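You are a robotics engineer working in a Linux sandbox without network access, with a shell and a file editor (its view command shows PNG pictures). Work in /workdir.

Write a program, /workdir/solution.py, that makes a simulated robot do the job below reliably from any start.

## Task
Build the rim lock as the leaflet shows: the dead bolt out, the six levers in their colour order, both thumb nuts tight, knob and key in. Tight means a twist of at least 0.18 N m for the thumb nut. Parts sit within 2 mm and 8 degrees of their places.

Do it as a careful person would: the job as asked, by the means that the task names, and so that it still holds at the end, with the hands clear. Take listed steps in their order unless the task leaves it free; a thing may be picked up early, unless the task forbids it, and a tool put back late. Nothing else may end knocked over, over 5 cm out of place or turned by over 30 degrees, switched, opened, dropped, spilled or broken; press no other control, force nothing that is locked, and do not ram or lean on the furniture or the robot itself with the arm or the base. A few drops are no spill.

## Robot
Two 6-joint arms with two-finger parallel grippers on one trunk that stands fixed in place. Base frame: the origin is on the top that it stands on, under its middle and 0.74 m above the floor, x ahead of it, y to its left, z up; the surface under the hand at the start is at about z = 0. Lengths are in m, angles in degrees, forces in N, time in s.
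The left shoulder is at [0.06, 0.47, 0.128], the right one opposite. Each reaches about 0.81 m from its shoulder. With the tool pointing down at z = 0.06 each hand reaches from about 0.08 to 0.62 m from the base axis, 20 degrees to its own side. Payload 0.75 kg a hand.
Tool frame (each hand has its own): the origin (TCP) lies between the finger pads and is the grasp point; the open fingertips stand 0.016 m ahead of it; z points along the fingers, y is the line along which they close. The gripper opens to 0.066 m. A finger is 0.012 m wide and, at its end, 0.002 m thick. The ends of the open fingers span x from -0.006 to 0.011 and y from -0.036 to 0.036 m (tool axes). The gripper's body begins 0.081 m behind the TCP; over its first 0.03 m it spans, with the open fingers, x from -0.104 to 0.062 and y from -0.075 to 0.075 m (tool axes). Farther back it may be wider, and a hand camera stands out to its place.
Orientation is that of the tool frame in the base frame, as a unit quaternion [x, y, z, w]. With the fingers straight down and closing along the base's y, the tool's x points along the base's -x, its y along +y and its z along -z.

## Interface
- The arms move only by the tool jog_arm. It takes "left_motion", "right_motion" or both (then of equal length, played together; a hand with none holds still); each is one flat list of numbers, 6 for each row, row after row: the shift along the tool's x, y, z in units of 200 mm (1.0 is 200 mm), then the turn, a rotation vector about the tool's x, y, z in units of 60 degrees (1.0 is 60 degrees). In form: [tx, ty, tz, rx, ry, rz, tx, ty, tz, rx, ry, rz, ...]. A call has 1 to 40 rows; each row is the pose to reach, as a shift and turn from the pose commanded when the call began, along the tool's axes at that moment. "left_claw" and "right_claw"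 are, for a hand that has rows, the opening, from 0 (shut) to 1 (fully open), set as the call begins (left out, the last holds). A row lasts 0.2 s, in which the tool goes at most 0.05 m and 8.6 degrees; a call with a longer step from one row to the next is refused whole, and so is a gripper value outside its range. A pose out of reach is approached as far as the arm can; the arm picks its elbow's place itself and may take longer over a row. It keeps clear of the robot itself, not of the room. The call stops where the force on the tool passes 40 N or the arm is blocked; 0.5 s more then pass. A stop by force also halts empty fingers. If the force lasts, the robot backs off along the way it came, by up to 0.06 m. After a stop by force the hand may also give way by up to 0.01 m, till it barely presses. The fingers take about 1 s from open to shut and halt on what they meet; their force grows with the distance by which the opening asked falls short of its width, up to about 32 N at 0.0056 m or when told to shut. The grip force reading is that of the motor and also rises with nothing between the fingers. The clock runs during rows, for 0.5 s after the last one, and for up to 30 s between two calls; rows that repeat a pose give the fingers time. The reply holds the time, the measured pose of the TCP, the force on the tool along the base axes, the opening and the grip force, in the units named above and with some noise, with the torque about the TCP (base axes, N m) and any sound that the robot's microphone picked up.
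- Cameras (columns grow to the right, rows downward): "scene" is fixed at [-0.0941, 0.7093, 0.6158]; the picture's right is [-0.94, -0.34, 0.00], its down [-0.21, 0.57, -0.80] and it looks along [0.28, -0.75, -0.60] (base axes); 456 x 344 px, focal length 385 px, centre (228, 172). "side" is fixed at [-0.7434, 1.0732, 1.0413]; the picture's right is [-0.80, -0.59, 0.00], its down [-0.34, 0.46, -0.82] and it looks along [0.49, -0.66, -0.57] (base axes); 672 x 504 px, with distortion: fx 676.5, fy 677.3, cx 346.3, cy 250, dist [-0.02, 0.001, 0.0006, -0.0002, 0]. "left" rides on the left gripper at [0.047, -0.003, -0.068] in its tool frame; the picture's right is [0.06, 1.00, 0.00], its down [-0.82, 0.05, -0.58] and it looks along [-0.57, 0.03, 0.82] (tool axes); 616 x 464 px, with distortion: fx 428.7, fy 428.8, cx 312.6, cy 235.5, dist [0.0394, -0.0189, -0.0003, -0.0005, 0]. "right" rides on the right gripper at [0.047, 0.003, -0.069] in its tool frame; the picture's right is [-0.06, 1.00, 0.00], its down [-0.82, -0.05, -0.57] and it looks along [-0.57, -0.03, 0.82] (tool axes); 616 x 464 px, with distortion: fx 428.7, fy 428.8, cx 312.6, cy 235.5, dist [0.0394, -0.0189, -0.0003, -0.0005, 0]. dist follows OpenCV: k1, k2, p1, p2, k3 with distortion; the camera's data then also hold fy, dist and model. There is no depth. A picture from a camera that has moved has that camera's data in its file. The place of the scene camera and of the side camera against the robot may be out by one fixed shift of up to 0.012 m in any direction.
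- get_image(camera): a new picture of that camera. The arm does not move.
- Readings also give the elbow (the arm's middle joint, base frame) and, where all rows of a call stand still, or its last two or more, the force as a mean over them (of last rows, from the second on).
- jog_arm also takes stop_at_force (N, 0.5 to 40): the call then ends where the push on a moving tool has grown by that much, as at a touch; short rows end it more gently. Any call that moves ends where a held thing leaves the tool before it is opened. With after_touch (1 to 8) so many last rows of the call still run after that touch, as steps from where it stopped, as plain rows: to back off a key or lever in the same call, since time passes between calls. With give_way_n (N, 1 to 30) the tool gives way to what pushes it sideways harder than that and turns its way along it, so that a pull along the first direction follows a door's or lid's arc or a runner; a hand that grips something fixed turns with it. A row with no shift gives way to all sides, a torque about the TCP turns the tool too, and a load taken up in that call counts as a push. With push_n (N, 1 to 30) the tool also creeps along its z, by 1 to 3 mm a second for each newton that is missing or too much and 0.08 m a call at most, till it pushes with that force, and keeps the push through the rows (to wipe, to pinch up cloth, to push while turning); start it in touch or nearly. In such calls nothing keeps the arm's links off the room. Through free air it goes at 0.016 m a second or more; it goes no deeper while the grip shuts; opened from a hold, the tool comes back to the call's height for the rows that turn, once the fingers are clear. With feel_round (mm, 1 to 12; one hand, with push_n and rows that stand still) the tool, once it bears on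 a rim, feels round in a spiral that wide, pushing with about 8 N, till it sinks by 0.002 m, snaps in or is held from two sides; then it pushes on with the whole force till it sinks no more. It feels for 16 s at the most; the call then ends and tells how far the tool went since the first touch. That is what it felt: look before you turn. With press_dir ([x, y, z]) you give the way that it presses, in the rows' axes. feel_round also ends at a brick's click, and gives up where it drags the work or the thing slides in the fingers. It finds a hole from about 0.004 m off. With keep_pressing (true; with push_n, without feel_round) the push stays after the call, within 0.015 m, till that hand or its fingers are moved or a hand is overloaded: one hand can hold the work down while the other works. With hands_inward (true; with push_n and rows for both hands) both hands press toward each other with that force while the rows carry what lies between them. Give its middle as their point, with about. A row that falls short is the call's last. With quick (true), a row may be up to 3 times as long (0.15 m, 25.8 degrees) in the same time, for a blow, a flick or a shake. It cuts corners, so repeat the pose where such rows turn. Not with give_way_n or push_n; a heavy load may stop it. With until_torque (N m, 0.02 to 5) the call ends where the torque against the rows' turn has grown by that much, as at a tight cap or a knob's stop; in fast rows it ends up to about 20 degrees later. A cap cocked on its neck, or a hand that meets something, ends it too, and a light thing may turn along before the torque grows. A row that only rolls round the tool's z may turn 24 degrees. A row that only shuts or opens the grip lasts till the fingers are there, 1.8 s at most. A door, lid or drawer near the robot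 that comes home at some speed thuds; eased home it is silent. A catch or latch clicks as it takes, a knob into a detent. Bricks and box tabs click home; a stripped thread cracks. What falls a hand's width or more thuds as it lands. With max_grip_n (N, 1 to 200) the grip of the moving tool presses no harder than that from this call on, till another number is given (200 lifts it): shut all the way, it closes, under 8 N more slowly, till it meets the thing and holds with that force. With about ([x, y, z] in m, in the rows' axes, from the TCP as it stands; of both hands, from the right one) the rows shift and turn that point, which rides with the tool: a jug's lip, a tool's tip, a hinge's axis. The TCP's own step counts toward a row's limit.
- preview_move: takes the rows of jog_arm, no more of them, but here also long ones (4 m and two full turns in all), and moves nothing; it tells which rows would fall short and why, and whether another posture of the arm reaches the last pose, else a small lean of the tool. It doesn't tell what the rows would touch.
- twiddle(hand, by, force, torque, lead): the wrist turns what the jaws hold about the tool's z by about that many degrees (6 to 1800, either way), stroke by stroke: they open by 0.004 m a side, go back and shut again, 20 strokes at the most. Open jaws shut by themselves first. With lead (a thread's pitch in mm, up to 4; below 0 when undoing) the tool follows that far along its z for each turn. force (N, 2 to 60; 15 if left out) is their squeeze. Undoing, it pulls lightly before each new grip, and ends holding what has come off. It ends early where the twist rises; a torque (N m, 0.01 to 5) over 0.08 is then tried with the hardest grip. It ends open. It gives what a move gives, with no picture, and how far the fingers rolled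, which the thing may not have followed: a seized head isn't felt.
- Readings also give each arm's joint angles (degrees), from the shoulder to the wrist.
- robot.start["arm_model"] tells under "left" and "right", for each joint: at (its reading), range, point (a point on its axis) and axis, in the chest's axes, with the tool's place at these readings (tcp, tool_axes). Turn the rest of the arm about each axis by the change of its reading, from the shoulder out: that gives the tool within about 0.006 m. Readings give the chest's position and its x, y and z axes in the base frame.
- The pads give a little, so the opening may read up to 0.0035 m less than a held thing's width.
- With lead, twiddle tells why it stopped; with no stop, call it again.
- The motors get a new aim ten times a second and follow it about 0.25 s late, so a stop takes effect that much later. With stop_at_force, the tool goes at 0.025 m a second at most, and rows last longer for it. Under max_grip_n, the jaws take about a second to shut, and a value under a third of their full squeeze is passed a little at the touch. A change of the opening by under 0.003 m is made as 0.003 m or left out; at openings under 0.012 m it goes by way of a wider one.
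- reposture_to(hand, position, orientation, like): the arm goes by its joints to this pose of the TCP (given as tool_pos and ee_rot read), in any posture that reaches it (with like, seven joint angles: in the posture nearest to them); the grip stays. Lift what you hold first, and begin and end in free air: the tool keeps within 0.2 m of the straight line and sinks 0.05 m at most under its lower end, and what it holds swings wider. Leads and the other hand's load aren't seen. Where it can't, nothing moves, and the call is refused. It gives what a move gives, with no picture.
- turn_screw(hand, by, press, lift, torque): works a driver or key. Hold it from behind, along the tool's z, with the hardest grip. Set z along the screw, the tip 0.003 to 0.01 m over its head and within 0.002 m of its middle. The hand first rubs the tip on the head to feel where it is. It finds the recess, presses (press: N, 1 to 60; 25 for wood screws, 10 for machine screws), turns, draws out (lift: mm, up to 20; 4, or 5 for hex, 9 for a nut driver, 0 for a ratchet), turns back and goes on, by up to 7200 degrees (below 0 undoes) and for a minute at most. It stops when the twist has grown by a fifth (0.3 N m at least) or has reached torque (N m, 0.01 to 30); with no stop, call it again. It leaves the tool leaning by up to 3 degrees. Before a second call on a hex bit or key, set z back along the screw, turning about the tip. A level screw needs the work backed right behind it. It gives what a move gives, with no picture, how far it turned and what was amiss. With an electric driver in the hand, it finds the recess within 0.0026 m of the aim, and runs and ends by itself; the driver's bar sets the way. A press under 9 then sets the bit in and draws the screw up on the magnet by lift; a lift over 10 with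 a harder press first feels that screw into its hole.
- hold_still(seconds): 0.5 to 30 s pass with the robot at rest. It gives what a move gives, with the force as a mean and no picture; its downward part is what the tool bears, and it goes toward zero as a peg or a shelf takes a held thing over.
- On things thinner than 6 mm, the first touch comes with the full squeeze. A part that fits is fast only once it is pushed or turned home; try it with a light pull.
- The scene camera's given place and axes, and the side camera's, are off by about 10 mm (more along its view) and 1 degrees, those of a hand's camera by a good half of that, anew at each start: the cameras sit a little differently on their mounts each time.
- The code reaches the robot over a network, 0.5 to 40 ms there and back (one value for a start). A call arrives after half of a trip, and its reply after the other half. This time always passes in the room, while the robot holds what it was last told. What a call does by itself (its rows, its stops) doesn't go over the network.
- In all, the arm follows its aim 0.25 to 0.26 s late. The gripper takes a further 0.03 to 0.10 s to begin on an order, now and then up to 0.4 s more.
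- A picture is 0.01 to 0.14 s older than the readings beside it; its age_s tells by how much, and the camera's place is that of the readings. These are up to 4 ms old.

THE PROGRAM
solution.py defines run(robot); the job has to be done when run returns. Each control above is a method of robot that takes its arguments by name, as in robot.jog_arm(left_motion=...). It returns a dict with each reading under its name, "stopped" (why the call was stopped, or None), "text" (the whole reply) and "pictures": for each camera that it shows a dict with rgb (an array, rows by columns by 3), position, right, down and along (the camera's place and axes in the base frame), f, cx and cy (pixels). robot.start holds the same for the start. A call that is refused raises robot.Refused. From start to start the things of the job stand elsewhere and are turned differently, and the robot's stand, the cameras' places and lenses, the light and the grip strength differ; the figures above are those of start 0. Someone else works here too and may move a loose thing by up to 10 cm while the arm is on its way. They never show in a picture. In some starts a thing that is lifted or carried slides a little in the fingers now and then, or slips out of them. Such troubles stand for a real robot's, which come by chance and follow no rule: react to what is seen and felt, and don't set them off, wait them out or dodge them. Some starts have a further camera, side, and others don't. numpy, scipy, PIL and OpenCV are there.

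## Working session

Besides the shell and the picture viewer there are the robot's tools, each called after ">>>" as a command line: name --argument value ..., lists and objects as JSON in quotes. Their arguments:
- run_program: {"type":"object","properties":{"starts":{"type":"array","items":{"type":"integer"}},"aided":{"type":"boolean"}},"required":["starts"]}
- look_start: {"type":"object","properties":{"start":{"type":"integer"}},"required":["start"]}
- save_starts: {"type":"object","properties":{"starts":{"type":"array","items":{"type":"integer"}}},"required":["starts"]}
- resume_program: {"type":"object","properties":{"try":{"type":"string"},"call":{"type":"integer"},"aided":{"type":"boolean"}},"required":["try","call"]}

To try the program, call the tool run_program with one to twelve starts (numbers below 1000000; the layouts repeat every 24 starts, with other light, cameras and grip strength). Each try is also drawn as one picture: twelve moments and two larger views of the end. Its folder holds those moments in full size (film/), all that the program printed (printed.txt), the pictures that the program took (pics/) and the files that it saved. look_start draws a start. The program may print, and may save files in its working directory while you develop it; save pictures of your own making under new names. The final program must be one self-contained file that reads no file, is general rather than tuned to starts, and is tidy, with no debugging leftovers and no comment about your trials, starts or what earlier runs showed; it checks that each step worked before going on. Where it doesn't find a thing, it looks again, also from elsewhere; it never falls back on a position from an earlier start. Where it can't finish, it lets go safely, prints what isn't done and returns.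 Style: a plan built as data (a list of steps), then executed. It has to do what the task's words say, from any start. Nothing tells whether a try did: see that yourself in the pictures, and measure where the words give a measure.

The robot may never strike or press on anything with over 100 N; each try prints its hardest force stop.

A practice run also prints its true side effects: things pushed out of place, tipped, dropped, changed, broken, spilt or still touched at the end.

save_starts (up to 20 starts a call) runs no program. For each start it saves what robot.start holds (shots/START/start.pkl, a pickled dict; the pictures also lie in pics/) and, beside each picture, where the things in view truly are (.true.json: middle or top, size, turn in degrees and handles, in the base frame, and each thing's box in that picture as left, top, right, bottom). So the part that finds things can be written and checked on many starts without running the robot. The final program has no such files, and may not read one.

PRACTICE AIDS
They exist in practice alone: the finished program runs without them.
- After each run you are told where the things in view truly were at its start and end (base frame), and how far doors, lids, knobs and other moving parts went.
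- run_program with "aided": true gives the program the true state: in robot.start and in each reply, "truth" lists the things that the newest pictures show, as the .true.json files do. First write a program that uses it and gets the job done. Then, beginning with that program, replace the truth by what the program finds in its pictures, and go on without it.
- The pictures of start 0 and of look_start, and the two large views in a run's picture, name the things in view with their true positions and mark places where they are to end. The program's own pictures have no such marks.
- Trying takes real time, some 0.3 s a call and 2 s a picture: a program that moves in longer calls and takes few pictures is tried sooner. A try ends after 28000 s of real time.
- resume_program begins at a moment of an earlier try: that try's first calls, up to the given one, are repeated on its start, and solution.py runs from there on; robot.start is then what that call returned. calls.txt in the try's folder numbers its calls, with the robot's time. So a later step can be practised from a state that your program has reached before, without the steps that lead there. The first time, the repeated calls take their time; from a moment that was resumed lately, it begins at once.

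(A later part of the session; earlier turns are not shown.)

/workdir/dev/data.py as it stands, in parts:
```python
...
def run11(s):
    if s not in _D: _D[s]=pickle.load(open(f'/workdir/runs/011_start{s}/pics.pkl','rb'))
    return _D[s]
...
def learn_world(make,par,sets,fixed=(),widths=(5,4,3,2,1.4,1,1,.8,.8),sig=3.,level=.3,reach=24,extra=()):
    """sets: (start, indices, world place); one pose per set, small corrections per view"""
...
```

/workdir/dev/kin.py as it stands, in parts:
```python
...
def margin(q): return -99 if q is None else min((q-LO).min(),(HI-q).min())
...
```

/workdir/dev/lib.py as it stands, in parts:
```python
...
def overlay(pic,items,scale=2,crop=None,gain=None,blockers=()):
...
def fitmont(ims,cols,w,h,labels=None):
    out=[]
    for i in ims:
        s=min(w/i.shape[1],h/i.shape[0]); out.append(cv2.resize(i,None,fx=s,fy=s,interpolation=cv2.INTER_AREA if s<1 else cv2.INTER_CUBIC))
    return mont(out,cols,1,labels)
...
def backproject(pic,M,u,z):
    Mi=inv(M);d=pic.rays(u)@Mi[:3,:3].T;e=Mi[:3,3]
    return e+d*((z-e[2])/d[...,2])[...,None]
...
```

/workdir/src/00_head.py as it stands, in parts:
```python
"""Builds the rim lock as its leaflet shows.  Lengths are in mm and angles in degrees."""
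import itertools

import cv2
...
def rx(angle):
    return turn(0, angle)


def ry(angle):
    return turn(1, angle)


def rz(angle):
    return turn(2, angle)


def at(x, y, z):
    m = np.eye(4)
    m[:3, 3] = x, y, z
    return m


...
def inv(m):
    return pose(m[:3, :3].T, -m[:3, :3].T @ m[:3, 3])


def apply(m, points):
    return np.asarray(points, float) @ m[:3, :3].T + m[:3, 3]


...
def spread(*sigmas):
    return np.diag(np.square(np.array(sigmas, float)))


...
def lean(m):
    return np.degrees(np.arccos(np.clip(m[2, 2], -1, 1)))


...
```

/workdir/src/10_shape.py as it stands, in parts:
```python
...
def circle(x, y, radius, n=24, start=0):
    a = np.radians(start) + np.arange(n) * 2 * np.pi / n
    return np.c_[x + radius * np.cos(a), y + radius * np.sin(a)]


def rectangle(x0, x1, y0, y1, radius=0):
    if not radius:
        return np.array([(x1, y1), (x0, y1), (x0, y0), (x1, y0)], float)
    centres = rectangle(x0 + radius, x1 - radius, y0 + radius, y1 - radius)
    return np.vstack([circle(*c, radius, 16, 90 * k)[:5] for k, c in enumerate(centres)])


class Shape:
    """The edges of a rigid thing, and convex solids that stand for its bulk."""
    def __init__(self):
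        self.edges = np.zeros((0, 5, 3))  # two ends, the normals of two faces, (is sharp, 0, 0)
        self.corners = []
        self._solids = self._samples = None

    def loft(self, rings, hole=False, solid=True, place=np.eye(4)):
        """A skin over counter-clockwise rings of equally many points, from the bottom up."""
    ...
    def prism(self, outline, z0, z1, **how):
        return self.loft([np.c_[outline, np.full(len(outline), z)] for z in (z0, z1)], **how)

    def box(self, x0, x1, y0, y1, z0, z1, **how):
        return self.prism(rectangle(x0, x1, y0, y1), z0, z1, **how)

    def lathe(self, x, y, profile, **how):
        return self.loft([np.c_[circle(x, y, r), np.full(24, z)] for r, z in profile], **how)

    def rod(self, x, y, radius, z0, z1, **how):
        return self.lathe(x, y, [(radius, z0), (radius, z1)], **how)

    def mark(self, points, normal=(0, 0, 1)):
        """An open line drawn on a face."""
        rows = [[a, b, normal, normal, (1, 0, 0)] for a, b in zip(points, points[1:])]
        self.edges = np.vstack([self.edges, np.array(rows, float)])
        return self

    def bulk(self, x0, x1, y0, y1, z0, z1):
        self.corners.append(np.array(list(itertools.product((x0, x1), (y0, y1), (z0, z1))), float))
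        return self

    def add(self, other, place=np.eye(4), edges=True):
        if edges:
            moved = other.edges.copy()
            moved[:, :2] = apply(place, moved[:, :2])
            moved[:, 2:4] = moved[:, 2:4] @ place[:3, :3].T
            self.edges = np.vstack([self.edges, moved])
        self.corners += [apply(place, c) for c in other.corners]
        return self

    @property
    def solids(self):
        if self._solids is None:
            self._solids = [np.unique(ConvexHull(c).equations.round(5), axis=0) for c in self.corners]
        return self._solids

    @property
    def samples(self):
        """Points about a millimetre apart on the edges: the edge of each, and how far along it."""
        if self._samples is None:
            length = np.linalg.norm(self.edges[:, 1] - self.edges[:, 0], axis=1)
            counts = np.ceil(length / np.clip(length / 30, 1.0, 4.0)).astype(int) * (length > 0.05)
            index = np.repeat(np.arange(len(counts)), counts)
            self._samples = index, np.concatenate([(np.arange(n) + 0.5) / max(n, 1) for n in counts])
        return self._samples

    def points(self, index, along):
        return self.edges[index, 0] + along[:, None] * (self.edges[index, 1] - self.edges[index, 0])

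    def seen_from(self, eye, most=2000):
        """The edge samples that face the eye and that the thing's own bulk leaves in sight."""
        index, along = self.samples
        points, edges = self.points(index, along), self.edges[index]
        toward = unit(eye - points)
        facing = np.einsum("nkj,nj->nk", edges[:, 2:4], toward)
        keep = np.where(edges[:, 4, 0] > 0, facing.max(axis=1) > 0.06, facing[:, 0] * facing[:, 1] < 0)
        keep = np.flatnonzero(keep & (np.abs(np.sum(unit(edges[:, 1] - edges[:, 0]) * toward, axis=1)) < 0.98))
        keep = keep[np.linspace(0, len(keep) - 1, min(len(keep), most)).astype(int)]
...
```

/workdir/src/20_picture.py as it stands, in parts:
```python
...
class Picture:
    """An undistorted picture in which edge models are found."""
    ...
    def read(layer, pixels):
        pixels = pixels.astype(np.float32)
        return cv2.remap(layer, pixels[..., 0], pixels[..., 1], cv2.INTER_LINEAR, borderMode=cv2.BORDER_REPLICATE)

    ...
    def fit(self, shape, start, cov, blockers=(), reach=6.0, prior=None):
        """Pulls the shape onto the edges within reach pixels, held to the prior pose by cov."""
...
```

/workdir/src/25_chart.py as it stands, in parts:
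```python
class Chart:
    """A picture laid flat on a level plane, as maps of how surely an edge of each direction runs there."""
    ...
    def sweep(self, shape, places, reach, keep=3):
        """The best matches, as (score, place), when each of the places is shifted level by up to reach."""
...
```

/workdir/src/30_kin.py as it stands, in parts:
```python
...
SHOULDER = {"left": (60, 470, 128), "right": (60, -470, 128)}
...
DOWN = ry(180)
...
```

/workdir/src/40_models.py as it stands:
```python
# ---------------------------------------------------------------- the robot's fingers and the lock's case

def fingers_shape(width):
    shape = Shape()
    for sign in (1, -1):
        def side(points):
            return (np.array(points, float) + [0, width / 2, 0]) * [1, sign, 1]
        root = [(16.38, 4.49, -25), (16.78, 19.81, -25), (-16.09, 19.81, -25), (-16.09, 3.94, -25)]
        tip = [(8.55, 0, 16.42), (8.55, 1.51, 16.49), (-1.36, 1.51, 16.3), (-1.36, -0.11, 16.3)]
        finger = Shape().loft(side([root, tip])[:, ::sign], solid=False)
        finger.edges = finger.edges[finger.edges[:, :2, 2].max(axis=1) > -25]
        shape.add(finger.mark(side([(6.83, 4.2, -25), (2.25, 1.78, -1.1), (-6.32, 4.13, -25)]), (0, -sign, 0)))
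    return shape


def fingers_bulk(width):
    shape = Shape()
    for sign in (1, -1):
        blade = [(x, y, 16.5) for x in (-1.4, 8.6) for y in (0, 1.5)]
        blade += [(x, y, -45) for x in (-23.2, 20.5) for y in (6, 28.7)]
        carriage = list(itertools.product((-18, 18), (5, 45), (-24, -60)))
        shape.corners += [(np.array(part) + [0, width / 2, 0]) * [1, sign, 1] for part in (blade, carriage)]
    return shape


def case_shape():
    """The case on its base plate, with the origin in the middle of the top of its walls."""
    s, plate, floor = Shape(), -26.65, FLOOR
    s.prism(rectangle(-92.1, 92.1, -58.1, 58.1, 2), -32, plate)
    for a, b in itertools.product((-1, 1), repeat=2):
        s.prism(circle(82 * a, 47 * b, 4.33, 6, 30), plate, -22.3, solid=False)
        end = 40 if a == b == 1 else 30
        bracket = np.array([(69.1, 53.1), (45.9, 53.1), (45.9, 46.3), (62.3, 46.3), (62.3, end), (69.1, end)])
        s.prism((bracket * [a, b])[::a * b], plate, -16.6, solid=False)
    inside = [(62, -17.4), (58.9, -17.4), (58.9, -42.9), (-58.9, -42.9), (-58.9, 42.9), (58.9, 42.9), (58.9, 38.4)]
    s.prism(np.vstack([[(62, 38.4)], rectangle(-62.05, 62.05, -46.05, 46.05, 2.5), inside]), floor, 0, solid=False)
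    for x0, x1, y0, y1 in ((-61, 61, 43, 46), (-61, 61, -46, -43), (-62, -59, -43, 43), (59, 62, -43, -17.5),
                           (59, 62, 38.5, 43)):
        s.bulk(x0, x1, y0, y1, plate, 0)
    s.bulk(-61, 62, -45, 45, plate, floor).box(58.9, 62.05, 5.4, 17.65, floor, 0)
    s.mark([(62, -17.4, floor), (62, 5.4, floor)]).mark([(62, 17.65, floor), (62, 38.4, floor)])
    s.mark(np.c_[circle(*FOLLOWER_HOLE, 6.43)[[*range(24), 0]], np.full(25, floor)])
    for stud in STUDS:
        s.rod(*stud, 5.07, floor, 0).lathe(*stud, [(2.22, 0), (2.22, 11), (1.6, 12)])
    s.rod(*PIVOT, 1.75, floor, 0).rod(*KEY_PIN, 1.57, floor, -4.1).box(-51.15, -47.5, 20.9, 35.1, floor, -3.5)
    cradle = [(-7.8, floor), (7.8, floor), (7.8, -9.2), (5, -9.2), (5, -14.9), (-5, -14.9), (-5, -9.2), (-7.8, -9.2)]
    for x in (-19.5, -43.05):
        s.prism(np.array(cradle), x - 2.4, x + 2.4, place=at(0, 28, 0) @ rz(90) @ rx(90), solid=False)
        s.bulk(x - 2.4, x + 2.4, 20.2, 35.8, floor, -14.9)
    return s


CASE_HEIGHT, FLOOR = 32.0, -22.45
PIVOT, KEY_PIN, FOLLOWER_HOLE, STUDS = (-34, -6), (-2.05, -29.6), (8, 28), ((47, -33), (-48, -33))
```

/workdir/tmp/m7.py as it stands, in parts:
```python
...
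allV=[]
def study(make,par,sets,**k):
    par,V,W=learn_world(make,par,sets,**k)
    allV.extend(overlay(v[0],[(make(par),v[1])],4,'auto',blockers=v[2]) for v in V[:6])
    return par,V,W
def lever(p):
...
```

View /workdir/tmp/a.png

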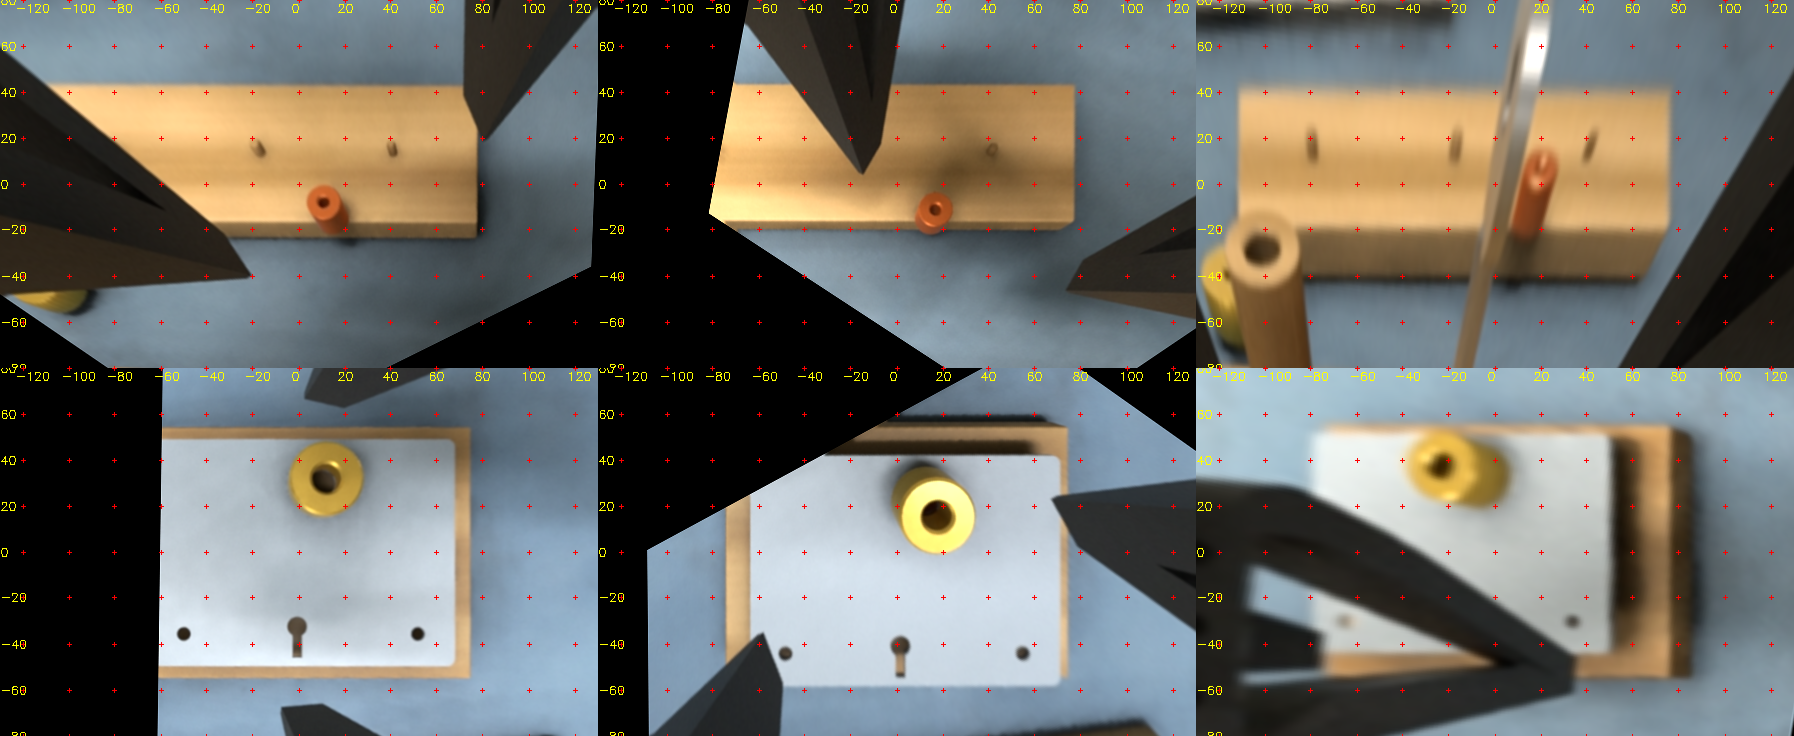

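View /workdir/tmp/b.png

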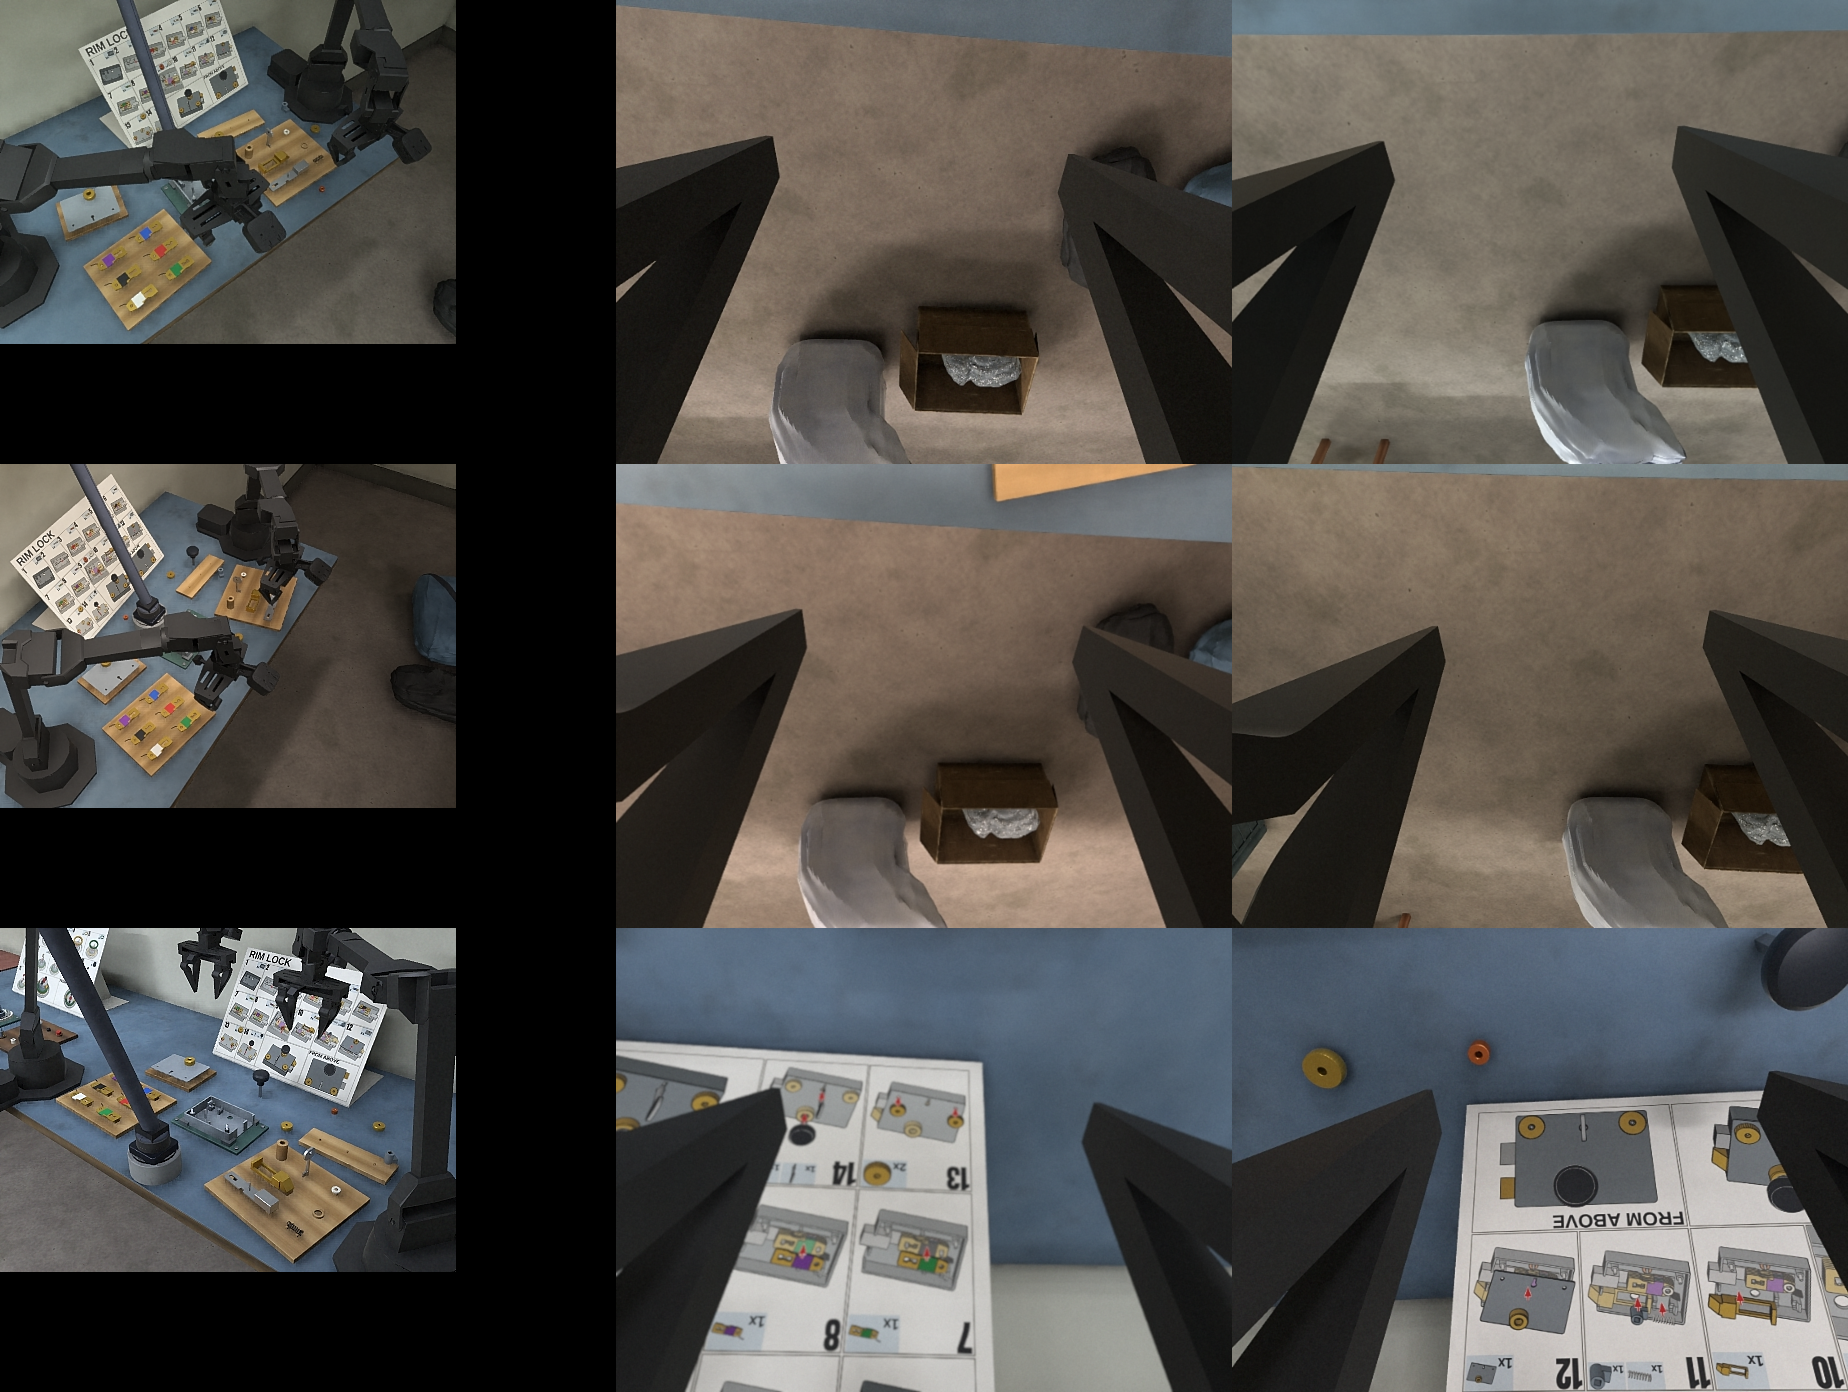

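```bash
cd /workdir && cat > tmp/m10.py <<'E'
exec(open('/workdir/dev/data.py').read())
P=run11(0)['pics']
def bp(i,u,z=0): return backproject(Picture(P[i]),inv(P[i]['cam']),np.array(u,float),z)
a=bp(68,(493,135));b=bp(68,(150,2));print(a,b,bp(25,(98,393)),bp(25,(458,432)),bp(58,(270,293)),bp(58,(380,388)))
for z in (220,240,260,280): print(z,bp(68,(458,460),z))
def easel(p):
    w,L=p['w'],p['L'];s=Shape()
    M=rx(90-p['lean'])
    s.mark(apply(M,[(-w,0,0),(w,0,0),(w,L,0),(-w,L,0),(-w,0,0)]),M[:3,2])
    return s
c=(bp(25,(98,393))+a)/2;d=bp(25,(98,393))-a
M=at(*c)@rz(np.degrees(np.arctan2(d[1],d[0])));print(M)
par,V,W=learn_world(easel,dict(w=np.linalg.norm(d)/2,L=290,lean=25),[(0,[68,25,31,35,58,47,63,64],M)],widths=(12,12,9,9,6,6,4,3,2,1.4,1),sig=20,reach=4)
cv2.imwrite('tmp/a.png',fitmont([overlay(v[0],[(easel(par),v[1])],2,blockers=v[2]) for v in V],4,460,346));print(W[0])
E
python3 tmp/m10.py
```

```text
[377.88 186.6    0.  ] [ 400.76 -143.44    0.  ] [ 407.19 -236.89    0.  ] [390.78 197.49   0.  ] [382.55 182.21   0.  ] [574.64 189.02   0.  ]
220 [698.63 358.47 220.  ]
240 [623.26 284.51 240.  ]
260 [547.88 210.54 260.  ]
280 [472.5  136.57 280.  ]
[[  0.07   1.     0.   392.53]
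 [ -1.     0.07   0.   -25.14]
 [  0.     0.     1.     0.  ]
 [  0.     0.     0.     1.  ]]
w=210.76(±0.3) L=302.10(±0.7) lean=30.65(±0.3)
scores [0.76 0.62 0.62 0.95 0.69 0.54 0.97 0.98]
 set 0 [-2.5 -1.5  0.6] [-0.   0.3 -0.5]
[[  0.06   1.     0.   390.03]
 [ -1.     0.06  -0.   -26.66]
 [ -0.    -0.     1.     0.57]
 [  0.     0.     0.     1.  ]]
```

View /workdir/tmp/a.png

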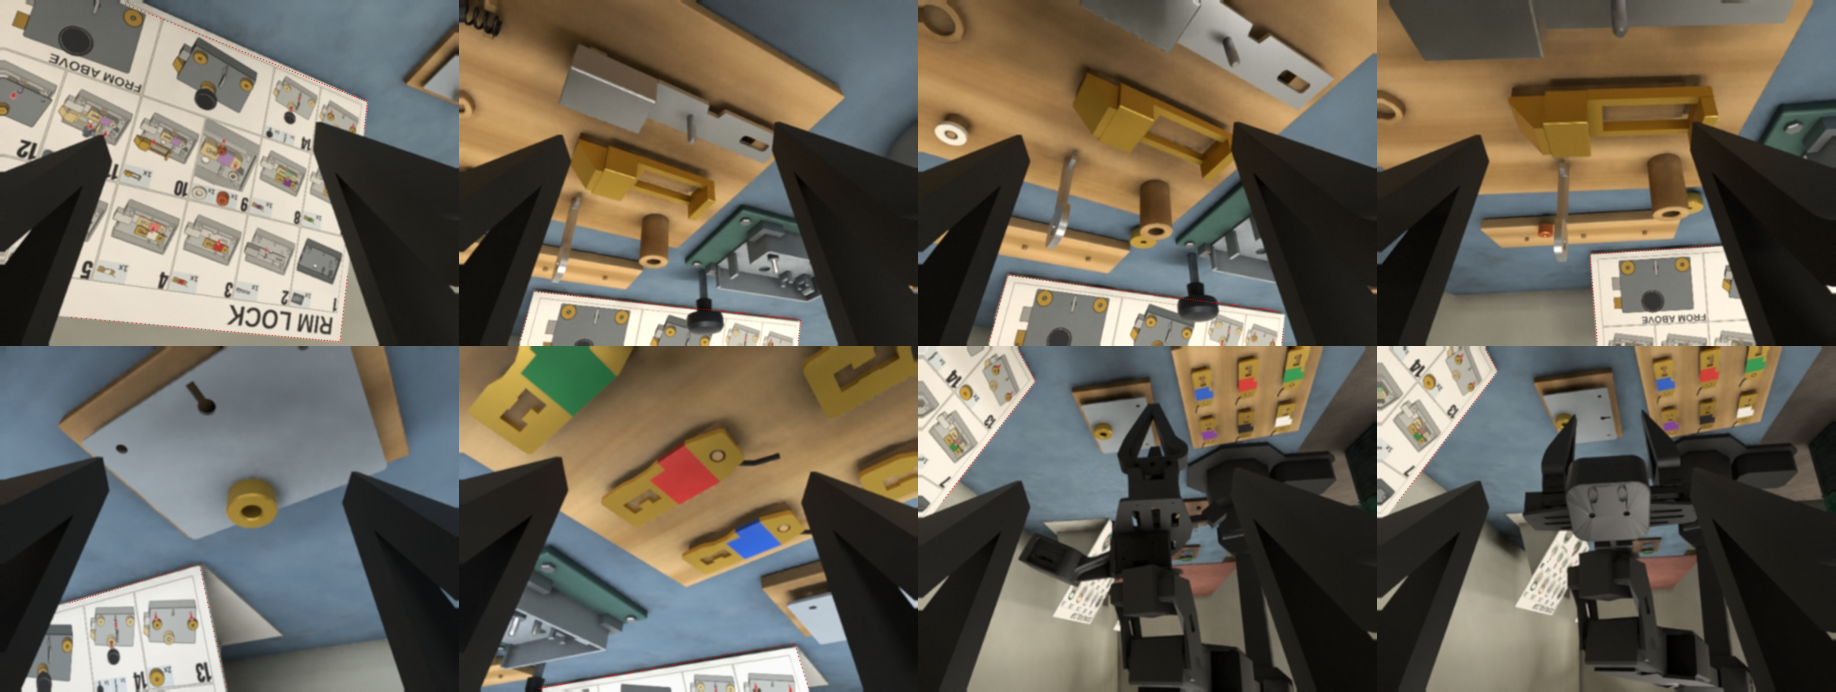

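```bash
cd /workdir && cat > tmp/m11.py <<'E'
exec(open('/workdir/dev/data.py').read())
exec(open('/workdir/tmp/m7.py').read().split("lv=")[0].split("allV=[]")[1].replace("def study","allV=[]\ndef study"))
LV=lever(dict(t=2.5,w=12,x1=57.9,x0=-8,xa=6,yt=8.5,r=3.27,pa=7,pb=20.9,pc=29.9,py=-7.45,w0=33.2,w1=38.5,w2=45.5,w3=50.6,wy=3.8))
def rack(p):
    s=Shape().box(-p['a'],p['a'],-p['b'],p['b'],-p['h'],0)
    for x in (p['x0'],p['x1']):
        for k in (-1,0,1): s.add(LV,at(x,p['y']+k*p['dy'],p['z']))
    return s
LB=at(99-3.5,195+3.5,11)@rz(-78.3)@at(-38,-.7,0)
study(rack,dict(a=110,b=90,h=10,x0=20.7,x1=-77.3,y=-1,dy=57.5,z=8),[(0,list(range(47,57))+[61,63],LB)],reach=8)
def fol(p):
    s=Shape().rod(0,0,8.25,0,21.8).rod(0,0,p['r'],p['z'],0).box(-3.69,3.69,-3.69,3.69,p['z'],21.8,hole=True)
    return s.box(-15.55,-4.3,-7.06,7.06,0,9)
sh=fol(dict(r=6,z=-2.2));sets=[]
for s,idx,c in ((8,[11,12,13,14],(224,-242,10)),(12,[16,17,18],(-28,-155,8))):
    p=run11(s)['pics'][idx[0]+(2 if s==8 else 0)];pic=Picture(p);bl=[(fingers_bulk(p['width']),inv(p['Y']),1.5)]
    ch=Chart(pic,p['cam'],c,45,.7,bl)
    found=ch.sweep(sh,[at(*c)@rz(a)@ry(t)@rz(r)@at(4,0,-10) for a in range(0,360,15) for t in (90,120) for r in range(0,360,30)],10,1)
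    f=max((pic.fit(sh,inv(p['cam'])@M,spread(3,3,3,10,10,10),bl,reach=8) for _,M in found[:6]),key=lambda f:f.score);print(f.score,lean(p['cam']@f.place))
    sets.append((s,idx,p['cam']@f.place))
allV=[]
study(fol,dict(r=6,z=-2.2),sets)
cv2.imwrite('tmp/a.png',fitmont(allV,6,300,300))
E
python3 tmp/m11.py
```

```text
a=109.36 b=89.44 h=12.93 x0=19.90 x1=-77.83 y=0.03 dy=57.81 z=8.32
scores [0.86 0.84 0.88 0.86 0.83 0.81 0.79 0.81 0.84 0.75 0.72 0.64]
 set 0 [-0.9 -0.9 -0.1] [-0.1  0.   0.1]
0.5592443849285279 119.8795118877591
0.7038531145016208 90.12408125321151
r=6.12 z=-2.66
scores [0.6  0.55 0.64 0.71 0.72 0.76 0.59]
 set 8 [-0.2 -0.7 -1.7] [-0.6  0.1  0.4]
 set 12 [ 0.3 -0.6 -1.5] [-0.1 -0.3  0.6]
```

View /workdir/tmp/a.png

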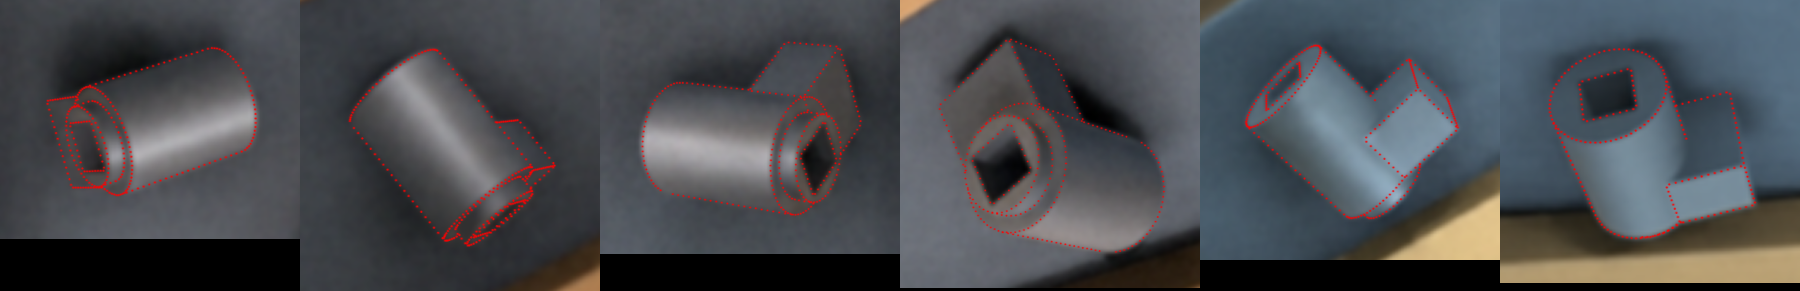

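```bash
cd /workdir && python3 - <<'E'
import re
p='src/10_shape.py';s=open(p).read()
s=s.replace("self._solids = self._samples = None","self._solids = self._samples = self._packed = None")
s=s.replace('''    @property
    def samples(self):''','''    @property
    def hull(self):
        return np.vstack(self.corners)

    def separations(self, other, place):
        """How far each solid of another shape, at this place, lies outside the best face of each of these."""
        for shape in (self, other):
            if shape._packed is None:
                shape._packed = [(np.vstack(rows), np.cumsum([0] + [len(r) for r in rows[:-1]]))
                                 for rows in (shape.solids, shape.corners)]
        (planes, solids), (corners, others) = self._packed[0], other._packed[1]
        outside = planes[:, :3] @ apply(place, corners).T + planes[:, 3:]
        return np.maximum.reduceat(np.minimum.reduceat(outside, others, axis=1), solids, axis=0)

    def gap(self, other, place):
        """A lower bound for the distance to another shape that has this place in this one's axes."""
        return np.maximum(self.separations(other, place), other.separations(self, inv(place)).T).min()

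    @property
    def samples(self):''')
s=s.replace('''        self.corners += [apply(place, c) for c in other.corners]
        return self
''','''        self.corners += [apply(place, c) for c in other.corners]
        return self
''')
open(p,'w').write(s)
p='src/40_models.py';s=open(p).read()
i=s.index('def case_shape');j=s.index('CASE_HEIGHT, FLOOR')
case=s[i:j]
head=s[:s.index('def fingers_bulk')].replace("the robot's fingers and the lock's case","the robot's shapes").replace("def fingers_shape","@functools.lru_cache(maxsize=None)\ndef fingers_shape")
open('src/40_models.py','w').write(head+'''@functools.lru_cache(maxsize=None)
def fingers_bulk(width, cuts=(0, 61)):
    """Both fingers and their carriages; each finger is cut in pieces at these distances from its tip."""
    shape = Shape()
    for sign in (1, -1):
        rings = [[(x, y, FINGER_TIP - s) for x in (-1.4 - 0.36 * s, 8.6 + 0.2 * s) for y in (0.1 * s, 1.5 + 0.446 * s)]
                 for s in cuts]
        pieces = [a + b for a, b in zip(rings, rings[1:])] + [list(itertools.product((-26, 26), (5, 33), (-30, -81)))]
        shape.corners += [(np.array(piece) + [0, width / 2, 0]) * [1, sign, 1] for piece in pieces]
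    return shape


@functools.lru_cache(maxsize=None)
def hand_bulk(width):
    """The fingers as they are, and the rail, the two cameras and the wrist with a margin."""
    shape = Shape().add(fingers_bulk(width, (0, 4, 9, 16, 26, 40, 61)))
    shape.bulk(-40, 40, -80, 80, -118, -76).bulk(30, 68, -16, 16, -96, -64).bulk(-46, 46, -46, 46, -230, -112)
    shape.corners.append(np.array([(x, y, z) for x, z in ((-112, -88), (-122, -115), (-70, -145), (-35, -140), (-35, -105))
                                   for y in (-32, 32)], float))
    return shape


def stand_bulk():
    """The table top, the robot's leaning pole and the bases of its arms."""
    shape = Shape().bulk(-900, 900, -900, 900, -50, 0).rod(0, 0, 55, 0, 38).rod(0, 0, 48, 38, 102)
    shape.loft([np.c_[circle(x, 0, 25, 8), np.full(8, z)] for x, z in ((0, 90), (-190, 700))])
    for x, y, _ in SHOULDER.values():
        shape.rod(x, y, 102, 0, 10).rod(x, y, 66, 0, 78).rod(x, y, 54, 78, 200).bulk(x - 210, x, y - 50, y + 50, 0, 62)
    return shape


# ---------------------------------------------------------------- the shapes of the lock and its boards

'''+case+'''def dead_bolt_shape():
    plate = np.array([(22.3, 11), (-59.75, 11), (-59.75, -11), (-16.55, -11), (-14.8, -6.1), (-7.9, -6.1), (-6.3, -11),
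                      (22.3, -11)])
    s = Shape().prism(plate, 0, 3, solid=False).bulk(-59.7, 22.3, -6, 11, 0, 3)
    s.edges = s.edges[s.edges[:, :2, 0].min(axis=1) < 22]
    s.prism(rectangle(-52.95, -34.55, -3.1, 3.1, 2), 0, 3, hole=True).box(22.3, 59.75, -10.7, 10.7, 0, 17.5)
    return s.lathe(STUMP, 0, [(2.1, 3), (2.1, 20.55), (1.2, 21.55)])


def lever_shape():
    """A lever without its belly and gate, which differ from one to the next."""
    nose, top = rectangle(0, 57.9, -12, 12, 2.5), LEVER_THICKNESS
    tail = [(6, 12), (-6.5, 8.5), (-8, 6.7), (-8, -6.7), (-6.5, -8.5), (6, -12), (20.9, -12), (42, -12)]
    s = Shape().prism(np.vstack([nose[:5], tail, nose[15:]]), 0, top, solid=False).rod(0, 0, 3.27, 0, top, hole=True)
    s.edges = s.edges[(s.edges[:, :2, 0].min(axis=1) < 20) | (s.edges[:, :2, 0].max(axis=1) > 43)]
    s.bulk(6, 57, -11.9, 11.9, 0, top).bulk(-7, 6, -8.4, 8.4, 0, top)
    lines = [[(7, -12), (7, 12)], [(20.9, -12), (20.9, -7.45), (29.9, -7.45), (29.9, 12)]]
    lines += [[(a, 3.8), (b, 3.8), (b, -3.8), (a, -3.8)] for a, b in ((38.5, 33.2), (45.5, 50.6))]
    for line in lines:
        s.mark([(x, y, top) for x, y in line])
    return s


def ring_shape(outer, inner, z0, z1):
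    return Shape().rod(0, 0, outer, z0, z1).rod(0, 0, inner, z0, z1, hole=True)


def latch_shape():
    frame = np.array([(-44.7, 0), (27, 0), (27, 17.5), (9.1, 17.5), (9.1, 6), (-38.95, 6), (-38.95, 16.8), (-44.7, 16.8)])
    s = Shape().prism(frame, -13, 13, place=rx(90), solid=False).box(-38.95, 3, -8.9, 8.9, 0, 6, hole=True)
    s.bulk(-44.7, -39, -13, 13, 0, 16.8).bulk(9.1, 27, -13, 13, 0, 17.5).bulk(3, 9.1, -13, 13, 0, 6)
    s.bulk(-39, 3, 8.9, 13, 0, 6).bulk(-39, 3, -13, -8.9, 0, 6)
    return s.prism(np.array([(27, 0), (44.7, 0), (44.7, 1.7), (31.5, 17.8), (27, 17.8)]), -10, 10, place=rx(90))


def follower_shape():
    s = Shape().rod(0, 0, 8.25, 0, 21.8).rod(0, 0, 6.1, -2.4, 0).box(-3.7, 3.7, -3.7, 3.7, -2.4, 21.8, hole=True)
    return s.box(-15.55, -4.3, -7.05, 7.05, 0, 9)


def cover_shape():
    top = COVER_THICKNESS
    arc = circle(-1.95, -30.1, 3.92, 18, -60)[:16]
    s = Shape().prism(rectangle(-62, 62, -46.2, 46.2, 3.5), top - 0.05, top, solid=False).bulk(-61, 61, -45, 45, 0, top)
    for hole in (np.vstack([arc, [(-3.85, -42.65), (-0.05, -42.65)]]), *(circle(*stud, 2.7) for stud in STUDS)):
        s.mark(np.c_[np.vstack([hole, hole[:1]]), np.full(len(hole) + 1, top)])
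    s.lathe(*FOLLOWER_HOLE, [(14, top), (14, 14), (13, 15)])
    return s.lathe(*FOLLOWER_HOLE, [(5, 14), (6.27, 15)], hole=True)


def nut_shape():
    return Shape().rod(0, 0, 12.45, 3.5, 12.25).rod(0, 0, 6.9, 0, 3.5).rod(0, 0, 2.87, 0, 12.25, hole=True)


def key_shape():
    upright = rz(90) @ rx(90)
    s = Shape().rod(0, 0, 3.38, 0, 38.6).box(-1.5, 1.5, -11.6, -2, 0.3, 8.9)
    s.prism(rectangle(-13.9, 13.9, 38.6, 60.4, 8.95), -2.05, 2.05, place=upright)
    return s.rod(0, 52.5, 3.4, -2.05, 2.05, hole=True, place=upright)


def knob_shape():
    s = Shape().box(-3.34, 3.34, -3.34, 3.34, 0, 34.8).lathe(0, 0, [(8.8, 34.8), (7.1, 50.7)])
    return s.lathe(0, 0, [(18.7, 50.7), (19.9, 54.3), (19.9, 61.65), (17, 65.7), (8, 67.5)])


def board_shape(length, width):
    """A board on the table, with the origin in the middle of its top."""
    return Shape().box(-length / 2, length / 2, -width / 2, width / 2, -BOARD_HEIGHT, 0)


def parts_board_shape():
    s = board_shape(219, 199.3).add(ring_shape(10.9, 5.25, 0, 36.3), at(-70.2, 62, 0))
    s.add(ring_shape(9.75, 6.6, 0, 4.4), at(73.9, 0, 0))
    for x, y in itertools.product((60, 82), (-62.4, -49.6)):
        s.box(x - 2, x + 2, y - 1.5, y + 1.5, 0, 4.4)
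    return s


def strip_shape():
    s = board_shape(190, 60)
    for x in (-60, 0, 60):
        s.rod(x, 0, 2, 0, 4)
    return s


def leaflet_shape(height=297):
    """The leaflet on its easel, with the origin in the middle of its lower edge."""
    face = rx(60)
    corners = apply(face, [(-210, height, 0), (-210, 0, 0), (210, 0, 0), (210, height, 0)])
    s = Shape().mark(corners, face[:3, 2])
    s.corners.append(np.vstack([corners, [(-210, 200, 0), (210, 200, 0)]]))
    return s


FINGER_TIP, PAD_MIDDLE = 16.4, 3.6  # in the hand's z and x
CASE_HEIGHT, FLOOR, BOARD_HEIGHT = 32.0, -22.45, 12.0
PIVOT, KEY_PIN, FOLLOWER_HOLE, STUDS = (-34, -6), (-2.05, -29.6), (8, 28), ((47, -33), (-48, -33))
STUMP, LEVER_THICKNESS, COVER_THICKNESS = -1.85, 2.5, 2.5


''')
p='src/00_head.py';s=open(p).read()
s=s.replace("import itertools\n","import functools\nimport itertools\n")
open(p,'w').write(s)
E
cat > tmp/t1.py <<'E'
exec(open('/workdir/dev/data.py').read())
import time
W=Shape().add(stand_bulk(),edges=False).add(case_shape(),at(170,0,32)@rz(-90),edges=False).add(parts_board_shape(),at(100,-230,12)@rz(-90),edges=False).add(leaflet_shape(),at(390,-20,0)@rz(-87))
for f in (dead_bolt_shape,latch_shape,lever_shape,key_shape,knob_shape,nut_shape,cover_shape,follower_shape): W.add(f(),at(100,200,0),edges=False)
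H=hand_bulk(30)
t=time.time();print(W.gap(H,at(170,0,80)@DOWN));print(time.time()-t)
t=time.time();print([round(W.gap(H,at(170,0,z)@DOWN),1) for z in range(20,100,8)]);print((time.time()-t)/10,[len(x[0]) for x in W._packed],[len(x[0]) for x in H._packed])
E
python3 tmp/t1.py; cat runs/011_start0/calls.txt | head -20; ls runs/011_start0
```

```text
31.60000000000001
0.013434886932373047
[np.float64(-2.3), np.float64(2.1), np.float64(9.3), np.float64(12.6), np.float64(15.9), np.float64(19.1), np.float64(22.4), np.float64(27.6), np.float64(35.6), np.float64(43.6)]
0.001526474952697754 [1070, 1728] [109, 146]
1 3.1 s reposture_to
2 3.9 s reposture_to
3 6.0 s jog_arm
4 8.8 s jog_arm
5 12.5 s jog_arm
6 12.5 s get_image
7 17.5 s jog_arm
8 17.6 s get_image
9 21.4 s jog_arm
10 21.5 s get_image
11 26.2 s jog_arm
12 29.9 s jog_arm
13 30.0 s get_image
14 32.5 s jog_arm
15 32.6 s get_image
16 37.3 s jog_arm
17 37.3 s get_image
18 41.2 s jog_arm
19 41.2 s get_image
20 45.9 s jog_arm
calls.txt
film
film.png
log.txt
pics
pics.pkl
printed.txt
solution.py
```

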